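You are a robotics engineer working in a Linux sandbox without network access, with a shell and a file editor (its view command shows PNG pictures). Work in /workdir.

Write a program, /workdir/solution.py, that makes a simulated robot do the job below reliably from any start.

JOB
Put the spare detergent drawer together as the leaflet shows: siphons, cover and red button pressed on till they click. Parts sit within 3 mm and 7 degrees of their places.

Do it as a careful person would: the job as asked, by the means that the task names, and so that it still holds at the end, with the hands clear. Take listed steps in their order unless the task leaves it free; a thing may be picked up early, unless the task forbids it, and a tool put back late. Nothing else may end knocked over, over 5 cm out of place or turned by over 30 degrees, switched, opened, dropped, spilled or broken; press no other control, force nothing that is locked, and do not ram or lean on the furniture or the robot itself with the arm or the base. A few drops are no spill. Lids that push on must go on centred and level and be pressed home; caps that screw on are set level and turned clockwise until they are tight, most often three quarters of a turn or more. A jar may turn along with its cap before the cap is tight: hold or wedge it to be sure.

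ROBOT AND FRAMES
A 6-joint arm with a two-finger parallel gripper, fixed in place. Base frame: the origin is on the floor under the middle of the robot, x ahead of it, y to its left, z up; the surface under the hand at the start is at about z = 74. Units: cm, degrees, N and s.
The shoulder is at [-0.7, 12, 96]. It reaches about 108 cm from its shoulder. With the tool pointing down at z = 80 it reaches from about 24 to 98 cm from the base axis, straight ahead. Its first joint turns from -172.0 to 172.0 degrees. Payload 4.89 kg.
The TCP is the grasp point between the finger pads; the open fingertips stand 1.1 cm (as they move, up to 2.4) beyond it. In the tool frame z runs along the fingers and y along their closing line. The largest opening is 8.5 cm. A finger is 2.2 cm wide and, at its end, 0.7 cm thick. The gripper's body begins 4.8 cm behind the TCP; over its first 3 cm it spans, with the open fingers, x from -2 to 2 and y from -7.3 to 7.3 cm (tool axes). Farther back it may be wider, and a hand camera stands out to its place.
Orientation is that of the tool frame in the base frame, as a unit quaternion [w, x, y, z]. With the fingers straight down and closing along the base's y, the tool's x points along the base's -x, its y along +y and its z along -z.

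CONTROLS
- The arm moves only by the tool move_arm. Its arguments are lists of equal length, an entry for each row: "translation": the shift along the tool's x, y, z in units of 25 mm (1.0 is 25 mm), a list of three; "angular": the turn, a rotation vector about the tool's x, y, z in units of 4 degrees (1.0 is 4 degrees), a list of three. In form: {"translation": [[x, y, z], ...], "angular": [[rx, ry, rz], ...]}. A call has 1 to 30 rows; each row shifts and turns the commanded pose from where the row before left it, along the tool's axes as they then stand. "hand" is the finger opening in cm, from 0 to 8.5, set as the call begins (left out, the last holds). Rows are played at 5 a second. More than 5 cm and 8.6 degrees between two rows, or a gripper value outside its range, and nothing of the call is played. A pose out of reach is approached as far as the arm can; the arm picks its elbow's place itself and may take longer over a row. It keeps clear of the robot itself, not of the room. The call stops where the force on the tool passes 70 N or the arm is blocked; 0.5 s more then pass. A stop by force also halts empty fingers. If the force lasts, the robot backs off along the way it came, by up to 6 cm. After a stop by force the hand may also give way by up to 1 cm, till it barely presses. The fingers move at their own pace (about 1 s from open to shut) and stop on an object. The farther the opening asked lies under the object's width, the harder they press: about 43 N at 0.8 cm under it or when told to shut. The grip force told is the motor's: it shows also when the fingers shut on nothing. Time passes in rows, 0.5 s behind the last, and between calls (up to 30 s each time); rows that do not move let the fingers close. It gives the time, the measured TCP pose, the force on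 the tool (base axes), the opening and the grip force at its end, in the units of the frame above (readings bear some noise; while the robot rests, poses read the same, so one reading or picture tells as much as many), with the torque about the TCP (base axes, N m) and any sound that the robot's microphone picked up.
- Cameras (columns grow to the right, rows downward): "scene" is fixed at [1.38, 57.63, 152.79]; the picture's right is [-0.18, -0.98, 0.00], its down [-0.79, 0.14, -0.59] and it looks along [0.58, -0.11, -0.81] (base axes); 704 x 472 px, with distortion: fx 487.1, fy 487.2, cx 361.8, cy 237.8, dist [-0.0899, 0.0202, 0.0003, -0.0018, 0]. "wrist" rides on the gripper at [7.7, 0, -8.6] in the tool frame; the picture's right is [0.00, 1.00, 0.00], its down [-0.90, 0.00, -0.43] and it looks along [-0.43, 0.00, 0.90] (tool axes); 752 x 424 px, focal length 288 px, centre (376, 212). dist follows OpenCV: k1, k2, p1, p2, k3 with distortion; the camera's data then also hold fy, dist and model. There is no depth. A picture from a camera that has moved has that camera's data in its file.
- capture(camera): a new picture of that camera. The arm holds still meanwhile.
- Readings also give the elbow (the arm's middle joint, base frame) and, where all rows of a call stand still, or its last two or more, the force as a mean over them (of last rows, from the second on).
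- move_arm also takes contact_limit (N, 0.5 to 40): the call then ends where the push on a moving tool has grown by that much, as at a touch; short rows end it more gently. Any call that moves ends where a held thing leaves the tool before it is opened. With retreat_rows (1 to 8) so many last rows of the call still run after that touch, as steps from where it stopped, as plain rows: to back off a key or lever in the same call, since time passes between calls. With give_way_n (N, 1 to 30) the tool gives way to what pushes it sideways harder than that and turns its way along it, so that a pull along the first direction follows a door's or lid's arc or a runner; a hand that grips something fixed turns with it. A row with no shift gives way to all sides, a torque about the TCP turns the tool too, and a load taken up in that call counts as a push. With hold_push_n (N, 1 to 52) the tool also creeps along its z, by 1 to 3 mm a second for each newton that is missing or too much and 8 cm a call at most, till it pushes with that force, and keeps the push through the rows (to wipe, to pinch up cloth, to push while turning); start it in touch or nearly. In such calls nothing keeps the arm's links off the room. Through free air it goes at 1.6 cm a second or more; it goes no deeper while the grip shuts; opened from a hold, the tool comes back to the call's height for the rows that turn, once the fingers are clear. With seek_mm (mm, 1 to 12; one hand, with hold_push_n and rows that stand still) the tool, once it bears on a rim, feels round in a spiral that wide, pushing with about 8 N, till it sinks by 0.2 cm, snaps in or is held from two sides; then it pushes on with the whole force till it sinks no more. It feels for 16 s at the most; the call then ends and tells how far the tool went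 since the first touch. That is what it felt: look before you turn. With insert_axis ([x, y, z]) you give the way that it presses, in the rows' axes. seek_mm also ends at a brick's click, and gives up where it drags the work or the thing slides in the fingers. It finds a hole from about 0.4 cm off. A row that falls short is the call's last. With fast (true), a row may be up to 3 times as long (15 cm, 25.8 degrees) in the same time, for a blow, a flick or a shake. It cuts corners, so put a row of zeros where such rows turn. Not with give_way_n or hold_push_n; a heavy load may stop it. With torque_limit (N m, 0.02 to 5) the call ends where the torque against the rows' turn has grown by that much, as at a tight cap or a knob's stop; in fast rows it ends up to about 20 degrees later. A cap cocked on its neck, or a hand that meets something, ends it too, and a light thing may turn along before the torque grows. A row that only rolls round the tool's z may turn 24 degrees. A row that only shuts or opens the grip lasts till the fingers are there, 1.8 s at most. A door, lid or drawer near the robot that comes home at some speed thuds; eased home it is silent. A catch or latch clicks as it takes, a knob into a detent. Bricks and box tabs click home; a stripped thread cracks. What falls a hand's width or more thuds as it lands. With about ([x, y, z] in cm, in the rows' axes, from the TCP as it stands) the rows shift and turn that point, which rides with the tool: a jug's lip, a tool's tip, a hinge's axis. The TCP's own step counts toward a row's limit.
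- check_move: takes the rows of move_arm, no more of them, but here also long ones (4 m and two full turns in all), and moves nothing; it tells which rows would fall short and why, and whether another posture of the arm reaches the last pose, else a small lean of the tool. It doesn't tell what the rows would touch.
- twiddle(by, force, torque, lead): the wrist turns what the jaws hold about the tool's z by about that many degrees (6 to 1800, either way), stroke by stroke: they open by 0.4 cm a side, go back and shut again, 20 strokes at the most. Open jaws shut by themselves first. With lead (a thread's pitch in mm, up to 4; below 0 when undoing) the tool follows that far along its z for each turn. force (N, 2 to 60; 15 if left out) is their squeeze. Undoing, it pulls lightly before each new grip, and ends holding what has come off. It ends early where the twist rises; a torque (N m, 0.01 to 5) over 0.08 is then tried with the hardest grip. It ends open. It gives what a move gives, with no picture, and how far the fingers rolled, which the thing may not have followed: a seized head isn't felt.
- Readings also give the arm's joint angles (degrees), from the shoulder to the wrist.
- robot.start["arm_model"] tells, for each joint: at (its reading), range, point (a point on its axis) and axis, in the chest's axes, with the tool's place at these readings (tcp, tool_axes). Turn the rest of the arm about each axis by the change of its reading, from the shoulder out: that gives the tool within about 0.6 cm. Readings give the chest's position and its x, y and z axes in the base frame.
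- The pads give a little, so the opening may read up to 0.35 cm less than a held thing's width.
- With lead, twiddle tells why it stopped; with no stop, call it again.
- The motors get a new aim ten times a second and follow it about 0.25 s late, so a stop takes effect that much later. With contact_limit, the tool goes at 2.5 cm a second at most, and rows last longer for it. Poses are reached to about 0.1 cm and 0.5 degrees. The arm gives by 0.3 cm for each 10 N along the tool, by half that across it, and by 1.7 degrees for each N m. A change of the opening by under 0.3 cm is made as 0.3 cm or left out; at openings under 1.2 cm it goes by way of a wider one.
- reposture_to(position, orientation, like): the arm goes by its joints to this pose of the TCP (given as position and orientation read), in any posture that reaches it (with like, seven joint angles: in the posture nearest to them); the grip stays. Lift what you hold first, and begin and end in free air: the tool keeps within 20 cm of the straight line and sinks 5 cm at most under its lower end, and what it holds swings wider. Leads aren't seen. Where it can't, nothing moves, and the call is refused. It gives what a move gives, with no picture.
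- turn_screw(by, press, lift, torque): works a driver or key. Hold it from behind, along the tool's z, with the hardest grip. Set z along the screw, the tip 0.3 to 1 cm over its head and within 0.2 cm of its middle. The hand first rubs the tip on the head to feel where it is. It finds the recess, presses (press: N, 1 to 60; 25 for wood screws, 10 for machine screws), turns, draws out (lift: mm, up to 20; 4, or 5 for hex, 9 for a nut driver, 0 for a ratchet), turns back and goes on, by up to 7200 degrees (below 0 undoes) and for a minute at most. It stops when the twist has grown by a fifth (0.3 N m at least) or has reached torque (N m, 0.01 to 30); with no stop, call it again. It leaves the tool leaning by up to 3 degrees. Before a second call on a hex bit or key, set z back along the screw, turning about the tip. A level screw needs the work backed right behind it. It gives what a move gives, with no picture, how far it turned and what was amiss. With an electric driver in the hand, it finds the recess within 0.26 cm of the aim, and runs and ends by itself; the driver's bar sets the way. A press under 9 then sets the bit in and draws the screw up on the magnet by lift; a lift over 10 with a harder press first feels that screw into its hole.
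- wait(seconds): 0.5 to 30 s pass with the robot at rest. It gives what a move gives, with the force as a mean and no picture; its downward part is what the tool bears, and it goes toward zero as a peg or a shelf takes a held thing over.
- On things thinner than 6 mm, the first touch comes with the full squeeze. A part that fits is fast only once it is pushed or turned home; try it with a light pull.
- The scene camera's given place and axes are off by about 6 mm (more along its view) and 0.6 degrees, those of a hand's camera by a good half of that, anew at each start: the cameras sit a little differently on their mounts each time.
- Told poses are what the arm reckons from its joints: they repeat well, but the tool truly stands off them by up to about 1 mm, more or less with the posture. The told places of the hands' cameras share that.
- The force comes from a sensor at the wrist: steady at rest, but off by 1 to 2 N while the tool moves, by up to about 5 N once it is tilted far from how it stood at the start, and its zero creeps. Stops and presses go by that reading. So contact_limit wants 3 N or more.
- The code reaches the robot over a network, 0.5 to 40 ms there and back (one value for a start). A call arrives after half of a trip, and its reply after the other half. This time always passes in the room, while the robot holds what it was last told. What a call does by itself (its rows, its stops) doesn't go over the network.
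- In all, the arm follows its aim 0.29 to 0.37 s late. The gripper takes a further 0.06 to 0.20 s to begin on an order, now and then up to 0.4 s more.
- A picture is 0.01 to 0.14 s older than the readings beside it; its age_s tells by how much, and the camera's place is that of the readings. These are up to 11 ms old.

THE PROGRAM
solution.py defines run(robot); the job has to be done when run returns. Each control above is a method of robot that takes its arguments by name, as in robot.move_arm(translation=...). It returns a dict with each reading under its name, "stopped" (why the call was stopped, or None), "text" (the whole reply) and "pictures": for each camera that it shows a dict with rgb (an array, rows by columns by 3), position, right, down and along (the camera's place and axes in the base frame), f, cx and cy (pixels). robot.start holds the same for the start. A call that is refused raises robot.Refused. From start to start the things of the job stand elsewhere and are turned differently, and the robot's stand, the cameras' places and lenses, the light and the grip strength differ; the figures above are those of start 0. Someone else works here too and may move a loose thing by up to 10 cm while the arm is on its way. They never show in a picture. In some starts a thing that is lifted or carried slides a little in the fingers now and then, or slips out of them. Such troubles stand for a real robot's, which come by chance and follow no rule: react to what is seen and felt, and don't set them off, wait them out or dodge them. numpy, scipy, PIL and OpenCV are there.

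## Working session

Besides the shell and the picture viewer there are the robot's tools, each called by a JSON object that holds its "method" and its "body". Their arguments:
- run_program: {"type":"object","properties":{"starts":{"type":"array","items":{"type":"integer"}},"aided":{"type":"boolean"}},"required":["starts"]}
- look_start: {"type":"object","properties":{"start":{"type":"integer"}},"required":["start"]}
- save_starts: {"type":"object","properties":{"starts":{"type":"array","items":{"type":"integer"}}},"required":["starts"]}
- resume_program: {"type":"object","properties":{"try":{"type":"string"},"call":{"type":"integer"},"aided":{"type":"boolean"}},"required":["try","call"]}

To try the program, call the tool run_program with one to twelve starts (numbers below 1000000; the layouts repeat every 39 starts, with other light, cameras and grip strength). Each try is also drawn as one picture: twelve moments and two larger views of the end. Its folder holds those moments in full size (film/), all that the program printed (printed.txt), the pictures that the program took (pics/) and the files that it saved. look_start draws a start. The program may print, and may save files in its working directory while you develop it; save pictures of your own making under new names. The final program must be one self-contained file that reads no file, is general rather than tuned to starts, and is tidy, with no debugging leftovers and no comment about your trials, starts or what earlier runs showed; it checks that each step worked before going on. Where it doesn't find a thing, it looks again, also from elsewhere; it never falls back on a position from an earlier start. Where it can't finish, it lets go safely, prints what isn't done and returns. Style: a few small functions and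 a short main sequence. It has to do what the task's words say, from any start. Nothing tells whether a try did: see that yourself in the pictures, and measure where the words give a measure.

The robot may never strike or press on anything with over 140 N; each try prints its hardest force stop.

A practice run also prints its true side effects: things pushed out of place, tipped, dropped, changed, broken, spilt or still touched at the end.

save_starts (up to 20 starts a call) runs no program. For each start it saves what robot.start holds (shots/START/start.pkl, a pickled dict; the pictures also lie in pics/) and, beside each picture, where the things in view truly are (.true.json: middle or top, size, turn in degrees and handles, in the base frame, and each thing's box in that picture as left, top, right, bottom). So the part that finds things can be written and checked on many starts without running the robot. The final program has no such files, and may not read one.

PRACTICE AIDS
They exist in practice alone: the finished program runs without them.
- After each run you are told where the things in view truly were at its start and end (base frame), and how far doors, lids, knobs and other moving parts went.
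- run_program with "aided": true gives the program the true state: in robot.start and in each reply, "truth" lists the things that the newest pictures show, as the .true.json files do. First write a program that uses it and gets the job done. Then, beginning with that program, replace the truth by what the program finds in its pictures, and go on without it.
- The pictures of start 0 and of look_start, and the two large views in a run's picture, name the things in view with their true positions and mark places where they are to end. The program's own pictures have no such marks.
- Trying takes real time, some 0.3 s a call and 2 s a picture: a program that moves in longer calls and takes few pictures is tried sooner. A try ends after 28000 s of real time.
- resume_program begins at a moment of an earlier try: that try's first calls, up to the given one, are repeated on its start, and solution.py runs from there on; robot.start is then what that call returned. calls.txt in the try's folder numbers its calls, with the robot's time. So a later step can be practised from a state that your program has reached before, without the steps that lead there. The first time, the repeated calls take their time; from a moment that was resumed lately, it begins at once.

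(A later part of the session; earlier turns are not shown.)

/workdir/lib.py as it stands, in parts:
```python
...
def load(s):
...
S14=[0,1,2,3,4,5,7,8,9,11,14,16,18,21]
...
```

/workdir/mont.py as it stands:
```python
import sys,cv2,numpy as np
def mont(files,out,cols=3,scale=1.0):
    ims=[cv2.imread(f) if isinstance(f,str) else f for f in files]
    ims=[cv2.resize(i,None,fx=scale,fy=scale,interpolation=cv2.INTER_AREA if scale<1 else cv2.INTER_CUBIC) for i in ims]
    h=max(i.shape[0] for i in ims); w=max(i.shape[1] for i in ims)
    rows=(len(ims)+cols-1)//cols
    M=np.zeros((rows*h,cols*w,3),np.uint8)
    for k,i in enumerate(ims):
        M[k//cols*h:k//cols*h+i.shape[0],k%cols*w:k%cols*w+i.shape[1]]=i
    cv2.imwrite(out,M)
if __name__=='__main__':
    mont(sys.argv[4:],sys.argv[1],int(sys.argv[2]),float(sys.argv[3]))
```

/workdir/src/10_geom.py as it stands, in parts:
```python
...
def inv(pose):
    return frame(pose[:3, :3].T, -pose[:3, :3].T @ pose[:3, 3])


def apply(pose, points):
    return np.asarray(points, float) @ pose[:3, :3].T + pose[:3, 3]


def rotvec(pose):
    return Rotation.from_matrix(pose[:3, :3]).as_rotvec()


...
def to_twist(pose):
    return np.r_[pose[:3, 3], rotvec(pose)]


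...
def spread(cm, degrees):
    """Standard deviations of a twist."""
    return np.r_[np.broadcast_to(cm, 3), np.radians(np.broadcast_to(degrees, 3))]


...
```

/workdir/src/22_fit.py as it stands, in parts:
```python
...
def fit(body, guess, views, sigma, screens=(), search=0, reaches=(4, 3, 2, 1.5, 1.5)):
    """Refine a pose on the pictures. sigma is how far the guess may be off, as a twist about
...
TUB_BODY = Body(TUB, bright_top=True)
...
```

View /workdir/tmp/a.png

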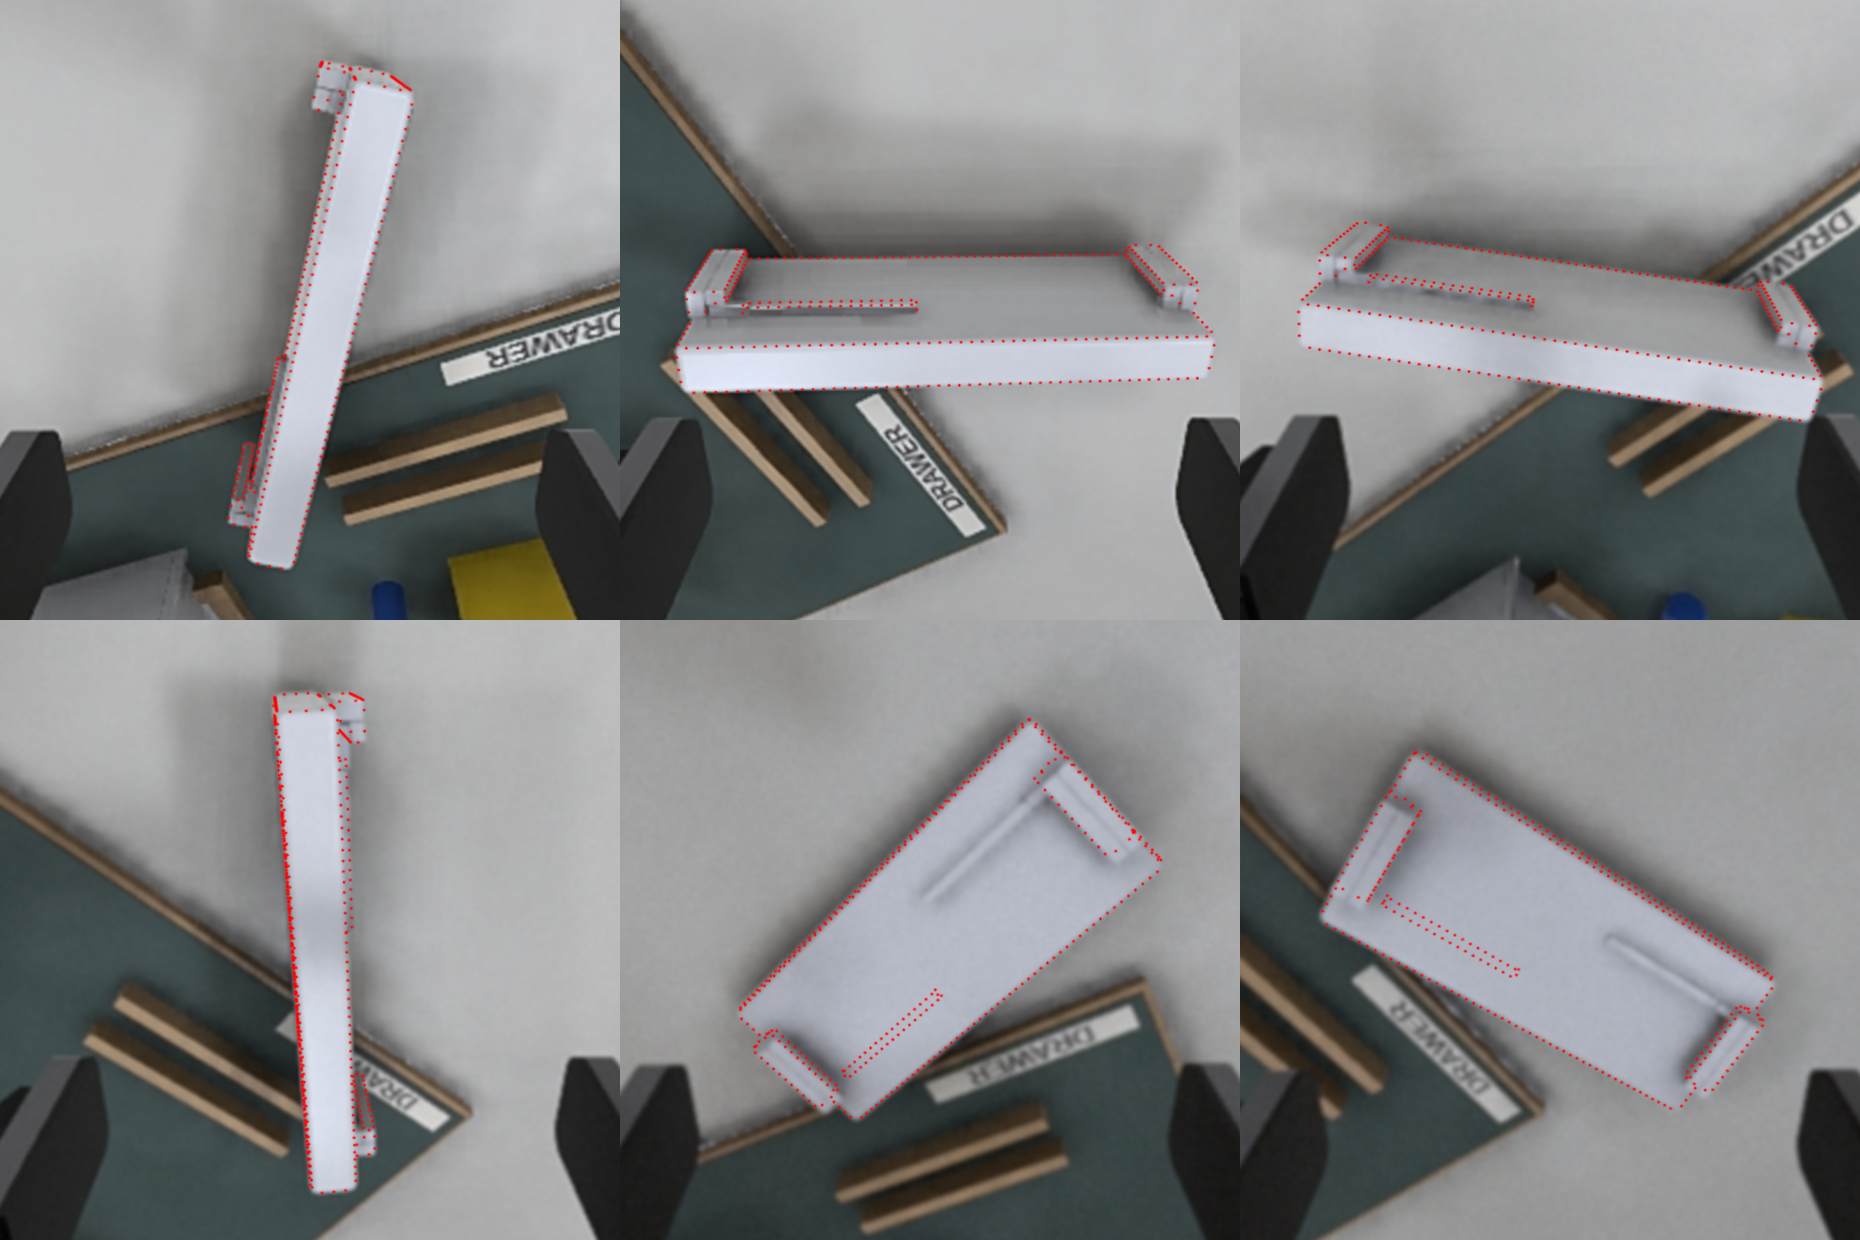

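```bash
cd /workdir && cat > t17.py <<'E'
from lib import *
cal=pickle.load(open('tmp/cal.pkl','rb'))
R={}
for s in S14:
    st,arm,V,T=load(s); tub,fault=cal[s]
    for k,v in V.items():
        if k[:3] not in('cal','sur','ove'): continue
        v.pose=v.told@fault
        p,sh=fit(TUB_BODY,tub,[v],spread(.2,.3))
        d=inv(v.pose)[:3,:3]@(apply(p,(0,0,4.6))-apply(tub,(0,0,4.6))); r=np.degrees(inv(v.pose)[:3,:3]@rotvec(p@inv(tub)))
        R.setdefault(k,[]).append(np.r_[d,r])
for k,a in R.items(): print(k,np.mean(a,0),np.std(a,0))
print(np.mean([np.r_[to_twist(f)[:3],np.degrees(to_twist(f)[3:])] for t,f in cal.values()],0), np.mean([t[2,3] for t,f in cal.values()]))
E
python t17.py
```

```text
over [ 0.002  0.003  0.038 -0.042 -0.022  0.004] [0.036 0.03  0.067 0.241 0.059 0.044]
cal0 [-0.005  0.001 -0.004  0.003 -0.04  -0.003] [0.007 0.01  0.015 0.076 0.061 0.029]
cal1 [ 0.003 -0.003  0.009 -0.046 -0.01  -0.039] [0.012 0.011 0.016 0.035 0.034 0.051]
cal2 [-0.004  0.005 -0.005  0.019 -0.053 -0.001] [0.009 0.004 0.009 0.036 0.046 0.012]
cal3 [ 0.005 -0.002 -0.001  0.008  0.011  0.003] [0.009 0.008 0.012 0.079 0.047 0.027]
sur0 [ 0.026 -0.04  -0.042  0.107 -0.146 -0.058] [0.035 0.05  0.045 0.028 0.091 0.031]
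sur1 [ 0.019  0.045  0.038  0.088  0.058 -0.016] [0.044 0.027 0.045 0.078 0.058 0.037]
sur2 [-0.017  0.037 -0.017  0.199  0.072  0.054] [0.031 0.036 0.052 0.083 0.068 0.022]
[-0.104 -0.056 -0.163  0.049  0.017 -0.002] 75.27847693403142
```

```bash
cd /workdir && ls && wc -l src/*.py && cat build.py dev.py lib.py ov.py
```

```text
__pycache__
build.py
dev.py
ex.py
geofit.py
lib.py
main_x.py
mont.py
ov.py
pics
runs
shots
solution.py
src
start0
t1.py
t10.py
t11.py
t12.py
t13.py
t14.py
t15.py
t16.py
t17.py
t2.py
t3.py
t4.py
t5.py
t6.py
t7.py
t8.py
t9.py
tmp
tr.py
x1.py
  187 src/10_geom.py
   88 src/15_models.py
  106 src/20_view.py
  189 src/22_fit.py
  107 src/24_parts.py
  182 src/26_find.py
  137 src/30_arm.py
  130 src/40_plan.py
  100 src/50_work.py
  155 src/60_skills.py
    5 src/90_main.py
 1386 total
import glob,sys
def source(last='99'):
    return '\n\n'.join(open(f).read() for f in sorted(glob.glob('/workdir/src/*.py')) if f.split('/')[-1][:2]<=last)
if __name__=='__main__':
    s=source()
    if len(sys.argv)>1: s+='\n\n'+open(sys.argv[1]).read()
    open('/workdir/solution.py','w').write(s)
# ---- development wrapper (not part of the solution)
import sys as _sys, pickle as _pickle, time as _time, traceback as _tb, os as _os
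np.set_printoptions(precision=2,suppress=True,linewidth=170)
_LOG=open('log.txt','w'); _S={'n':0,'pic':0,'w':None,'truth':{},'t':0}
_TN={GREEN_SIPHON:'green siphon',BLUE_SIPHON:'blue siphon',GREY_GRILLE:'grey powder grille',BLUE_COVER:'pale blue siphon cover',TEAL_GATE:'teal liquid gate',RED_BUTTON:'red release button',FRONT_PANEL:'drawer front panel',GEL_INSERT:'yellow gel insert'}
def L(*a): print(*a,file=_LOG,flush=True)
def _tw(p):
    t=to_twist(p); return f'{t[:3]} {np.degrees(t[3:]).round(1)}'
class _Robot:
    def __init__(s,r): s.r=r; s.start=r.start; s.Refused=r.Refused
    def __getattr__(s,name):
        f=getattr(s.r,name)
        def call(**k):
            _S['n']+=1; r=f(**k)
            for t in r.get('truth') or []: _S['truth'][t['name']]=t
            if name=='capture':
                _S['pic']+=1; _S['last']=r['pictures'][k['camera']]
            else:
                o={a:b for a,b in k.items() if a not in('translation','angular')}
                w=_S['w']; p=tool_pose(r); loc=apply(inv(w.bench.tub),p[:3,3]) if w else p[:3,3]
                tx=r['text']; snd=[l for l in tx.split('\n') if 'sound' in l.lower() or 'click' in l.lower() or 'thud' in l.lower() or 'seek' in l.lower() or 'sank' in l.lower()]
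                L(f"   #{_S['n']} t{r.get('t',0):.0f} {len(k.get('translation',[]))}r {o} -> {loc} tilt {180-tilt(p):.1f} F{np.array(r['ft_force']).round(0)} gap {r['finger_gap']:.2f}/{r['finger_force']:.0f}", (r['stopped'] or '')[:70], ' '.join(snd)[:200])
            return r
        return call
def _wrap(owner,name,after=None):
    f=getattr(owner,name) if not isinstance(owner,dict) else owner[name]
    def g(*a,**k):
        if not after: L(name.upper(),*[x.name for x in a if isinstance(x,Part)])
        r=f(*a,**k)
        if after: after(r,*a,**k)
        return r
    if isinstance(owner,dict): owner[name]=g
    else: setattr(owner,name,g)
def _look(v,arm):
    v.n=_S['n']; w=_S['w']
    _pickle.dump(dict(pic=_S['last'],gain=v.gain,mount=arm.mount,fault=arm.fault,gap=arm.gap,tool=arm.pose,tub=w and w.bench.tub,poses=w and {p.name:x for p,x in w.bench.poses.items()},held=w and w.held and (w.held.name,w.in_hand,w.width),truth=dict(_S['truth'])),open(f'v{v.n:03d}.pkl','wb'))
    L(f'   #{v.n} picture')
def _vs(part,pose):
    t=_S['truth'].get(_TN[part])
    if not t or pose is None: return ''
    return f"vs truth {apply(pose,part.shape.middle)-t['centre']} tilt {t.get('tilt')}"
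def _where(part,pose):
    if pose is None: return 'None'
    p=inv(_S['w'].bench.tub)@pose
    return f'{apply(p,part.shape.middle)} tilt {tilt(p):.1f} yaw {np.degrees(np.arctan2(p[1,0],p[0,0])):.0f} {_vs(part,pose)}'
_wrap(Arm,'look',_look)
_wrap(Worker,'__init__',lambda r,w,*a: _S.update(w=w))
_wrap(Bench,'locate',lambda r,b,part,*a: L(f'  locate {part.name} {r[1]:.2f}',_where(part,r[0])))
_wrap(Planner,'transfer',lambda r,pl,part,*a: L('  plan',part.name,r and f'w{r.width} open {r.opening:.1f} lean {180-tilt(pl.bench.poses[part]@r.grasp):.0f}->{180-tilt(r.target@r.grasp):.0f} tip {apply(r.grasp,(0,0,fingertip(r.width)))} to {apply(inv(pl.bench.tub),r.target[:3,3])}'))
_fit=fit
def fit(body,guess,views,*a,**k):
    r=_fit(body,guess,views,*a,**k); who=_sys._getframe(1).f_code.co_name
    if who not in('rate','calibrate','levelled'):
        L(f"  fit[{who}] {getattr(body,'name','tub')} share {r[1]:.2f} moved {_tw(inv(guess)@r[0])}",_vs(body,r[0]) if isinstance(body,Part) else '')
        if who not in ('<listcomp>',): _pickle.dump((getattr(body,'name','tub'),[getattr(v,'n',0) for v in views],guess,r[0]),open(f'fits.pkl','ab'))
    return r
for _n in ('pick','put_down','insert','press','let_go','assemble'): _wrap(globals(),_n)
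_ti=Trouble.__init__
def _tinit(s,*a): L('TROUBLE',*a); _ti(s,*a)
Trouble.__init__=_tinit
_run=run
def run(robot):
    t0=_time.process_time()
    try: _run(_Robot(robot))
    except Exception: L(_tb.format_exc()); print(_tb.format_exc()[-600:])
    L('cpu',_time.process_time()-t0)
import sys,glob,pickle,json
sys.path.insert(0,'/workdir')
for _f in sorted(glob.glob('/workdir/src/*.py')):
    exec(compile(open(_f).read(),_f,'exec'))
from mont import mont
np.set_printoptions(precision=3,suppress=True,linewidth=150)

class Fake:
    def __init__(s,st): s.start=st
def load(s):
    d=sorted(glob.glob(f'/workdir/runs/*_start{s}/rec.pkl'))[-1]
    st,rec=pickle.load(open(d,'rb')); arm=Arm(Fake(st)); V={}; T={t['name']:t for t in st['truth']}
    for tag,p,r in rec:
        if p is None: continue
        V[tag]=View(p,arm.gain).ride(arm.mount,arm.fault,r['finger_gap'])
        if arm.gain is None: arm.gain=V[tag].gain
        T.update({t['name']:t for t in r['truth']})
    return st,arm,V,T
def draw(view,items,k=2,crop=None):
    im=np.clip(view.rgb[...,::-1]*255,0,255).astype(np.uint8); im=cv2.resize(im,None,fx=k,fy=k,interpolation=cv2.INTER_CUBIC); allp=[]
    for n,(shape,pose) in enumerate(items):
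        pts=shape.edges(apply(inv(pose),view.pose[:3,3]))[0]; px=(view.project(apply(pose,pts))+0.5)*k-0.5; allp.append(px)
        for p in np.clip(px,-1e4,1e4): cv2.circle(im,(int(p[0]*8),int(p[1]*8)),6,[(0,0,255),(0,255,0),(255,0,255),(0,255,255)][n%4],-1,cv2.LINE_AA,3)
    if crop:
        c=np.vstack(allp[:1]).mean(0) if len(allp[0]) else np.array([0,0]); im=cv2.getRectSubPix(im,(crop,crop),tuple(float(x) for x in c))
    return im
S14=[0,1,2,3,4,5,7,8,9,11,14,16,18,21]
TN={GREEN_SIPHON:'green siphon',BLUE_SIPHON:'blue siphon',GREY_GRILLE:'grey powder grille',BLUE_COVER:'pale blue siphon cover',TEAL_GATE:'teal liquid gate',RED_BUTTON:'red release button',FRONT_PANEL:'drawer front panel',GEL_INSERT:'yellow gel insert'}
def cmp(part,pose,T):
    if pose is None: return 'NONE'
    t=T[TN[part]]; c=apply(pose,part.shape.middle)-t['centre']-np.array([0,0,0.15])
    tilt=np.degrees(np.arccos(np.clip(pose[2,2],-1,1))); yaw=np.degrees(np.arctan2(pose[1,0],pose[0,0]))
    return 'd %.2f dz %.2f tilt %3.0f/%3.0f dyaw %4.0f'%(np.linalg.norm(c[:2]),c[2],tilt,t.get('tilt',0),(yaw-t['yaw']+part.period/2)%part.period-part.period/2)
PN={p.name:p for p in PARTS}
def lv(run,n):
    d=pickle.load(open(f'/workdir/runs/{run}/v{n:03d}.pkl','rb'))
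    v=View(d['pic'],d['gain']).ride(d['mount'],d['fault'],d['gap']); v.d=d; return v
def fits(run):
    f=open(f'/workdir/runs/{run}/fits.pkl','rb'); out=[]
    while True:
        try: out.append(pickle.load(f))
        except EOFError: return out
def pics(run): return sorted(int(f[-7:-4]) for f in glob.glob(f'/workdir/runs/{run}/v[0-9]*.pkl'))
# ov.py run k crop n[:i] ...   overlay of the i-th fit made on picture n
from lib import *
run=sys.argv[1]; k=float(sys.argv[2]); crop=int(sys.argv[3]); F=fits(run); ims=[]
for a in sys.argv[4:]:
    n,*ii=a.split(':'); n=int(n); v=lv(run,n); ff=[f for f in F if n in f[1]]
    items=[(TUB if ff[int(i)][0]=='tub' else PN[ff[int(i)][0]].shape,ff[int(i)][3]) for i in ii]
    im=draw(v,items,k,crop if items else None); cv2.putText(im,a,(5,25),0,0.8,(0,0,255),2); ims.append(im)
mont(ims,'tmp/a.png',max(1,1900//ims[0].shape[1]),1)
```

```bash
cd /workdir && cat src/10_geom.py src/15_models.py src/20_view.py
```

```text
import functools
import itertools
from collections import namedtuple

import cv2
import numpy as np
from scipy.optimize import least_squares
from scipy.spatial.transform import Rotation

X, Y, Z = np.eye(3)


# ---------------------------------------------------------------- geometry

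def unit(v):
    v = np.asarray(v, float)
    return v / np.maximum(np.linalg.norm(v, axis=-1, keepdims=True), 1e-12)


def frame(rot=np.eye(3), pos=(0, 0, 0)):
    out = np.eye(4)
    out[:3, :3], out[:3, 3] = rot, pos
    return out


def shift(x=0.0, y=0.0, z=0.0):
    return frame(pos=(x, y, z))


def turn(axis, degrees):
    return frame(Rotation.from_rotvec(unit(axis) * np.radians(degrees)).as_matrix())


def inv(pose):
    return frame(pose[:3, :3].T, -pose[:3, :3].T @ pose[:3, 3])


def apply(pose, points):
    return np.asarray(points, float) @ pose[:3, :3].T + pose[:3, 3]


def rotvec(pose):
    return Rotation.from_matrix(pose[:3, :3]).as_rotvec()


def from_twist(twist):
    return frame(Rotation.from_rotvec(twist[3:]).as_matrix(), twist[:3])


def to_twist(pose):
    return np.r_[pose[:3, 3], rotvec(pose)]


def apart(a, b):
    """Distance in cm and angle in degrees between two poses."""
    twist = to_twist(inv(a) @ b)
    return np.linalg.norm(twist[:3]), np.degrees(np.linalg.norm(twist[3:]))


def tilt(pose):
    """The angle in degrees between a pose's z axis and straight up."""
    return np.degrees(np.arccos(np.clip(pose[2, 2], -1, 1)))


def spread(cm, degrees):
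    """Standard deviations of a twist."""
    return np.r_[np.broadcast_to(cm, 3), np.radians(np.broadcast_to(degrees, 3))]


class Shape:
    """A rigid body of boxes (x0, x1, y0, y1, z0, z1[, fillet]) and upright rods
    (x, y, radius, z0, z1), with bores (x, y, radius, z) and printed patches (flat boxes)."""

    def __init__(self, boxes=(), rods=(), bores=(), patches=(), step=0.25):
        self.boxes = np.array([b[:6] for b in boxes], float).reshape(-1, 3, 2)
        self.rods = np.array(rods, float).reshape(-1, 5)
        self.hulls = [np.array(list(itertools.product(*b))) for b in self.boxes]
        self.hulls += [np.vstack([ring(x, y, r, z, 16) for z in ends]) for x, y, r, *ends in self.rods]
        self.corners = np.vstack(self.hulls)
        self.low, self.high = self.corners.min(0), self.corners.max(0)
        self.middle = (self.low + self.high) / 2
        rows = [e for b in boxes for e in box_edges(b, step) if self.is_ridge(*e)]
        for x, y, r, z0, z1 in self.rods:
            rims = rim_edges(x, y, r, z0, 1, -1, step) + rim_edges(x, y, r, z1, 1, 1, step)
            rows += [e for e in rims if self.is_ridge(*e)]
            rows += [((x, y, z), side * Z, 0 * Z, 0 * Z, r)
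                     for side in (-1, 1) for z in np.arange(z0 + step / 2, z1, step)]
        for x, y, r, z in bores:
            rows += rim_edges(x, y, r, z, -1, 1, step)
        for patch in patches:
            rows += patch_edges(patch, step)
        self.at, self.along, self.face_a, self.face_b, self.fillet = map(np.array, zip(*rows))
        self.skin = self.at + self.fillet[:, None] * (self.face_a + self.face_b)

    def is_ridge(self, at, along, a, b, fillet):
        corner = at + fillet * (a + b)
        return (self.distance(corner + 0.02 * np.array([a + b, a - b, b - a])) > 0).all()

    def near(self, points, margin):
        """Which points lie within a margin of the body's bounding box."""
        return ((points > self.low - margin) & (points < self.high + margin)).all(-1)

    def distance(self, points):
        """Signed distance of points from the body."""
        out = np.full(len(points), np.inf)
        for box in self.boxes:
            d = np.maximum(box[:, 0] - points, points - box[:, 1])
            out = np.minimum(out, np.linalg.norm(np.maximum(d, 0), axis=1) + np.minimum(d.max(1), 0))
        for x, y, r, z0, z1 in self.rods:
            d = np.c_[np.hypot(points[:, 0] - x, points[:, 1] - y) - r,
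                      np.maximum(z0 - points[:, 2], points[:, 2] - z1)]
            out = np.minimum(out, np.linalg.norm(np.maximum(d, 0), axis=1) + np.minimum(d.max(1), 0))
        return out

    def hides(self, points, eye, grow=0.0):
        """Which points the body hides from the eye."""
        ray = points - eye
        ray = np.where(np.abs(ray) < 1e-9, 1e-9, ray)
        hidden = np.zeros(len(points), bool)
        for box in self.boxes:
            a, b = (box[:, 0] - grow - eye) / ray, (box[:, 1] + grow - eye) / ray
            near, far = np.minimum(a, b).max(1), np.maximum(a, b).min(1)
            hidden |= (near < far) & (near < 1) & (far > 0)
        for x, y, r, z0, z1 in self.rods:
            off, flat = eye[:2] - (x, y), ray[:, :2]
            square = (flat ** 2).sum(1)
            mid = -(flat @ off) / square
            half = mid ** 2 - (off @ off - (r + grow) ** 2) / square
            half = np.sqrt(np.maximum(half, 0))
            a, b = (z0 - grow - eye[2]) / ray[:, 2], (z1 + grow - eye[2]) / ray[:, 2]
            near, far = np.maximum(mid - half, np.minimum(a, b)), np.minimum(mid + half, np.maximum(a, b))
            hidden |= (near < far) & (near < 1) & (far > 0)
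        return hidden

    def edges(self, eye):
        """The edge points that the eye sees: place, direction, outward normal, whether
        the edge is an outline, and the sample's number."""
        to_eye = unit(eye - self.at)
        see_a, see_b = (self.face_a * to_eye).sum(1) > 0, (self.face_b * to_eye).sum(1) > 0
        mean = self.face_a + self.face_b
        round_side = ~mean.any(1)
        side = unit(np.cross(self.along, to_eye))
        side[(side * mean).sum(1) < 0] *= -1
        outline = (see_a != see_b) | round_side
        points = self.at + self.fillet[:, None] * np.where(outline[:, None], side, unit(mean))
        lifted = self.at + self.fillet[:, None] * np.where(round_side[:, None], side, mean)
        lifted += 0.02 * np.where(round_side[:, None], side, mean)
        keep = np.flatnonzero(see_a | see_b | round_side)
        keep = keep[~self.hides(lifted[keep], eye)]
        return points[keep], self.along[keep], side[keep], outline[keep], keep


def ring(x, y, radius, z, count):
    angle = np.arange(count) * 2 * np.pi / count
    return np.c_[x + radius * np.cos(angle), y + radius * np.sin(angle), np.full(count, z)]


def marks(low, high, step):
    count = max(1, int((high - low) / step))
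    return low + (np.arange(count) + 0.5) * (high - low) / count


def box_edges(box, step):
    span, fillet = np.reshape(box[:6], (3, 2)), box[6] if len(box) > 6 else 0.0
    axes = np.eye(3)
    for k, i, j in itertools.product(range(3), (0, 1), (0, 1)):
        m, n = (k + 1) % 3, (k + 2) % 3
        a, b = axes[m] * (2 * i - 1), axes[n] * (2 * j - 1)
        corner = axes[m] * span[m, i] + axes[n] * span[n, j] - fillet * (a + b)
        for s in marks(span[k, 0] + fillet, span[k, 1] - fillet, step):
            yield corner + s * axes[k], axes[k], a, b, fillet


def rim_edges(x, y, radius, z, outward, up, step):
    spokes = ring(0, 0, 1, 0, max(12, int(2 * np.pi * radius / step)))
    return [((x, y, z) + radius * s, np.cross(Z, s), outward * s, up * Z, 0.0) for s in spokes]


def patch_edges(patch, step):
    span, normal = np.reshape(patch[:6], (3, 2)), np.asarray(patch[6], float)
    rows = []
    for k, m in itertools.permutations(np.flatnonzero(normal == 0)):
        for end, s in itertools.product(span[m], marks(*span[k], step)):
            at = span[:, 0].copy()
            at[k], at[m] = s, end
            rows.append((at, np.eye(3)[k], normal, normal, 0.0))
    return rows
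# ---------------------------------------------------------------- models (cm)
# The tub's frame: x to its right, y to its back, z up from the board.

def mirrored(*boxes):
    """Each box together with its mirror image across x = 0."""
    return [b for box in boxes for b in (box, (-box[1], -box[0]) + box[2:])]


def open_box(half_x, half_y, height, wall, fillet=0.0):
    return mirrored((half_x - wall, half_x, -half_y, half_y, 0, height, fillet)) + [
        (-half_x, half_x, -half_y, wall - half_y, 0, height, fillet),
        (-half_x, half_x, half_y - wall, half_y, 0, height, fillet),
        (-half_x, half_x, -half_y, half_y, 0, 0.25)]


TABLE_Z = 74.0
BOARD_THICKNESS = 1.1
RIM = 4.6
PIPES = {"green siphon": (3.035, 0.81), "blue siphon": (3.035, -5.31)}
TUB_WALLS = open_box(6.62, 8.53, RIM, 0.29) + [
    (-7.22, 7.22, -8.53, -8.24, 0, RIM), (-0.54, -0.245, -8.53, 8.53, 0, RIM),
    (-0.3, 6.4, 3.71, 4.01, 0, RIM), (-0.3, 6.4, -2.41, -2.11, 0, RIM),
    (-4.61, -2.21, 8.5, 11.02, 0, 2.99), (-3.89, -2.925, 9.35, 10.32, 2.99, 4.39)]
TUB_RIBS = [xs + ys + (0, RIM - 0.01) for xs in ((-6.4, -5.94), (-0.925, -0.5))
            for ys in ((4.215, 4.505), (3.52, 3.81), (-3.46, -3.17))]
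TUB_RIBS += [xs + ys + (0, RIM - 0.01) for xs in ((-0.3, 0.15), (5.94, 6.4))
             for ys in ((6.32, 6.615), (5.63, 5.925))]
TUB = Shape(TUB_WALLS + TUB_RIBS, [xy + (0.5, 0.25, 3.1) for xy in PIPES.values()], step=0.35)
PIPE_MARKS = Shape(rods=[xy + (1.6, 0.2, 0.3) for xy in PIPES.values()], step=5)
BOARD = Shape([(-31, 31, -14.75, 12.25, -BOARD_THICKNESS, 0)], step=5)
RACKS = Shape([(-25.2, -15.2, -8.5, -7.9, 0, 1.2), (-25.2, -15.2, -11.1, -10.5, 0, 1.2),
               (-26.1, -22.9, 5.05, 5.67, 0, 1.1), (-26.1, -22.9, 6.05, 6.65, 0, 1.1),
               (23.4, 26.6, -8.5, -7.9, 0, 1.1), (23.4, 26.6, -7.5, -6.9, 0, 1.1),
               (-4.5, 2.5, 11.1, 12, 0, 1.2)] + mirrored((6.6, 8.2, -7, 7, 0, 1.2)), step=5)
GRILLE_RACK = (25.0, -7.7, 3.0)
LEAFLET, LEAFLET_PLACE = Shape([(-30, 25, 0, 20, 0, 32)], step=50), shift(0, 14.5, -BOARD_THICKNESS) @ turn(X, -31)

SIPHON = Shape(rods=[(0, 0, 0.81, 0, 2.39), (0, 0, 1.01, 2.39, 3.88)], step=0.12)
TAB = (-1.6, 1.6, -0.61, 0.61, 4.6, 5.9, 0.15)
GRILLE = Shape([(-3.2, 3.2, -0.15, 0.15, 0, 4.6), TAB], step=0.2)
GATE = Shape([(-2.81, 2.81, -0.13, 0.13, 0, 4.6), TAB], step=0.2)
COVER = Shape([(-3.56, 3.56, -6.17, 6.17, 0.78, 1.0), (-2.19, 2.19, -0.6, 0.6, 1.0, 2.48, 0.12),
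               (-3.2, 3.2, -5.9, 5.9, 0, 0.78)], bores=[(0, y, 1.55, 1.0) for y in (-3.3, 3.3)])
BUTTON = Shape([(-1, 1, -1, 1, 0, 2.4, 0.08)], step=0.1)
PANEL = Shape([(-7.8, 7.8, -1.5, 0, 0, 6.6, 0.15), (-6.3, -1.0, 0, 0.37, 4.55, 4.87)]
              + mirrored((7.3, 7.8, 0, 0.9, 1.4, 4.8), (6.7, 7.3, 0.5, 0.9, 1.4, 4.8)),
              patches=[(-4, 4, -1.5, -1.5, 1.0, 3.0, -Y), (-7.6, 7.6, -1.5, -1.5, 3.8, 6.2, -Y)])
POCKETED_PANEL = Shape([(-7.8, 7.8, -1.5, 0, 0, 1.0), (-7.8, 7.8, -1.5, 0, 3.0, 6.6), (-4, 4, -0.3, 0, 1, 3)]
                       + mirrored((4, 7.8, -1.5, 0, 1, 3)) + [tuple(box.ravel()) for box in PANEL.boxes[1:]], step=5)
INSERT = Shape(open_box(2.8, 2.3, 5.78, 0.28), step=0.2)

# The hand, in the tool's frame.
WIDE_OPEN = 8.5
CAMERA_MOUNT = frame(np.array([[0, -0.9027, -0.4302], [1, 0, 0], [0, -0.4302, 0.9027]]), (7.7, 0, -8.7))
PALM = (-2.2, 2.2, -4, 4, -9, -4.6)
DOWN = frame(np.diag([-1.0, 1, -1]))


def fingertip(gap):
    """How far the fingertips stand beyond the TCP at an opening."""
    return np.sqrt(5.75 ** 2 - (gap / 2 - 0.57) ** 2) - 3.33


def finger_boxes(gap):
    inner, tip = gap / 2, fingertip(gap)
    boxes = [(-1.1, 1.1, inner, inner + 0.75, tip - 1.0, tip),
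             (-1.1, 1.1, inner, inner + 1.1, tip - 2.2, tip - 1.0),
             (-1.1, 1.1, inner, inner + 1.5, tip - 3.8, tip - 2.2),
             (-1.5, 1.5, inner + 0.1, inner + 3.1, tip - 5.8, tip - 3.8),
             (-2.0, 2.0, 0.6 * inner, max(inner + 3.1, 6.4), -9.0, tip - 5.8)]
    return boxes + [b[:2] + (-b[3], -b[2]) + b[4:] for b in boxes]


def corners(box, grow=0.0):
    return np.array(list(itertools.product(*(np.reshape(box[:6], (3, 2)) + (-grow, grow)))))


@functools.cache
def hand_cloud(gap):
    """The hand as points with radii: the fingers' surfaces, the body, the camera and the wrist."""
    points = []
    for box, step in zip(finger_boxes(gap), itertools.cycle((0.38, 0.56, 0.76, 1.0, 1.4))):
        spans = np.reshape(box, (3, 2))
        full = np.array(list(itertools.product(*(np.linspace(a, b, int((b - a) / step) + 2) for a, b in spans))))
        skin = full[np.isclose(full[:, :, None], spans).any((1, 2))]
        points.append(np.c_[skin, np.full(len(skin), 0.3 * (step - 0.38))])
    balls = [(0, 0, -7, 2.5), (0, 0, -11, 4.6), (0, 0, -15, 4.6), (0, 0, -19, 5), (0, 0, -24, 6), (4, 0, -10, 2.8)]
    return np.vstack(points + [balls, [(7.7, y, -9.9, 3.3) for y in (-1, 1)]])
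# ---------------------------------------------------------------- pictures

# Ranges of hue (degrees), saturation and value, once the table top is made neutral.
TONES = {
    "red": ((-20, 14), (0.4, 2), (0.1, 2)),
    "yellow": ((39, 66), (0.5, 2), (0.08, 2)),
    "green": ((95, 150), (0.36, 2), (0.14, 2)),
    "teal": ((168, 198), (0.42, 2), (0.16, 2)),
    "pale blue": ((203, 226), (0.27, 0.62), (0.28, 2)),
    "blue": ((217, 248), (0.57, 2), (0.14, 2)),
    "mat": ((125, 205), (0.08, 0.4), (0.1, 0.45)),
    "pale": (None, (-1, 0.2), (0.42, 2)),
    "plastic": ((200, 285), (0.055, 0.38), (0.12, 2)),
}


class View:
    """An undistorted, white-balanced picture with the pose of its camera."""

    def __init__(self, picture, gain=None):
        rgb = np.asarray(picture["rgb"])
        self.f, self.centre = picture["f"], np.array([picture["cx"], picture["cy"]]) - 0.5
        if picture.get("dist") is not None:
            lens = np.array([[self.f, 0, self.centre[0]], [0, self.f, self.centre[1]], [0, 0, 1]])
            rgb = cv2.undistort(rgb, lens, np.asarray(picture["dist"], float))
        self.gain = white_gain(rgb) if gain is None else gain
        self.rgb = cv2.GaussianBlur((rgb * self.gain).astype(np.float32), (0, 0), 0.6)
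        axes = np.stack([picture[k] for k in ("right", "down", "along")], 1)
        self.pose = self.told = frame(Rotation.from_matrix(axes).as_matrix(), picture["position"])
        self.clear = np.ones(rgb.shape[:2], np.uint8)
        self.tool, self.fingers, self.tones = None, None, {}

    def ride(self, mount, fault, gap):
        """Note that the camera rides on the hand, by a fault off its told mount."""
        self.tool, self.pose = self.told @ inv(mount), self.told @ fault
        self.fingers = Shape(finger_boxes(gap), step=50)
        for box in finger_boxes(gap) + [PALM]:
            self.fill(self.clear, apply(self.tool, corners(box, 0.08)), 0)
        return self

    def fill(self, mask, points, value):
        outline = cv2.convexHull(np.round(8 * np.clip(self.project(points), -3e3, 3e3)).astype(np.int32))
        cv2.fillConvexPoly(mask, outline, value, shift=3)

    def silhouette(self, shape, pose):
        mask = np.zeros_like(self.clear)
        for hull in shape.hulls:
            self.fill(mask, apply(pose, hull), 1)
        return mask

    def pixels(self, local):
        return self.centre + self.f * local[..., :2] / np.maximum(local[..., 2:], 0.5)

    def project(self, points):
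        return self.pixels(apply(inv(self.pose), points))

    def on_plane(self, pixel, z):
        ray = self.pose[:3, :3] @ np.r_[(np.asarray(pixel) - self.centre) / self.f, 1]
        return self.pose[:3, 3] + ray * (z - self.pose[2, 3]) / min(ray[2], -1e-3)

    def inside(self, pixels, margin=4):
        return ((pixels >= margin) & (pixels < np.array(self.clear.shape[::-1]) - margin)).all(-1)

    def tone(self, name):
        """How much each pixel looks like a colour, from 0 to 1."""
        if name not in self.tones:
            smooth = cv2.GaussianBlur(self.rgb, (0, 0), 1.0 if name == "plastic" else 0.3)
            hue, saturation, value = cv2.split(cv2.cvtColor(smooth, cv2.COLOR_RGB2HSV))
            hues, saturations, values = TONES[name]
            like = within(saturation, saturations, 0.03) * within(value, values, 0.06)
            if hues:
                like *= within((hue - hues[0] + 30) % 360 + hues[0] - 30, hues, 6)
            self.tones[name] = like.astype(np.float32)
        return self.tones[name]

    def plan(self, image, points):
        """An image of this view looked up at points in space; zero where they are out of sight."""
        pixels = self.project(points)
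        seen = self.inside(pixels, 1) & (sample(self.clear, pixels) > 0)
        values = sample(image, pixels)
        return values * (seen if values.ndim == seen.ndim else seen[..., None])


def within(values, limits, softness):
    return np.clip(0.5 + np.minimum(values - limits[0], limits[1] - values) / softness, 0, 1)


def white_gain(rgb):
    """Gains that turn the pale table top, the commonest bright colour, into a light neutral grey."""
    flat = cv2.blur(rgb.astype(np.float32), (7, 7))[::4, ::4].reshape(-1, 3) + 1
    flat = flat[flat.min(1) >= 0.7 * np.percentile(flat.min(1), 90)]
    tint = np.log(flat[:, ::2] / flat[:, 1:2])
    trials = tint[::max(1, len(tint) // 100)]
    alike = np.linalg.norm(tint - trials[:, None], axis=2) < 0.02
    return 0.68 / np.median(flat[alike[alike.sum(1).argmax()]], axis=0)


def sample(image, pixels):
    pixels = pixels.astype(np.float32)
    return cv2.remap(image, pixels[..., 0], pixels[..., 1], cv2.INTER_LINEAR, borderMode=cv2.BORDER_REPLICATE)


def grid(centre, half_x, half_y, step):
    """Points of a level grid about a pose's origin, in that pose's x and y."""
    xs, ys = np.meshgrid(np.arange(-half_x, half_x + 1e-6, step), np.arange(-half_y, half_y + 1e-6, step))
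    return apply(centre, np.stack([xs, ys, 0 * xs], -1))
```

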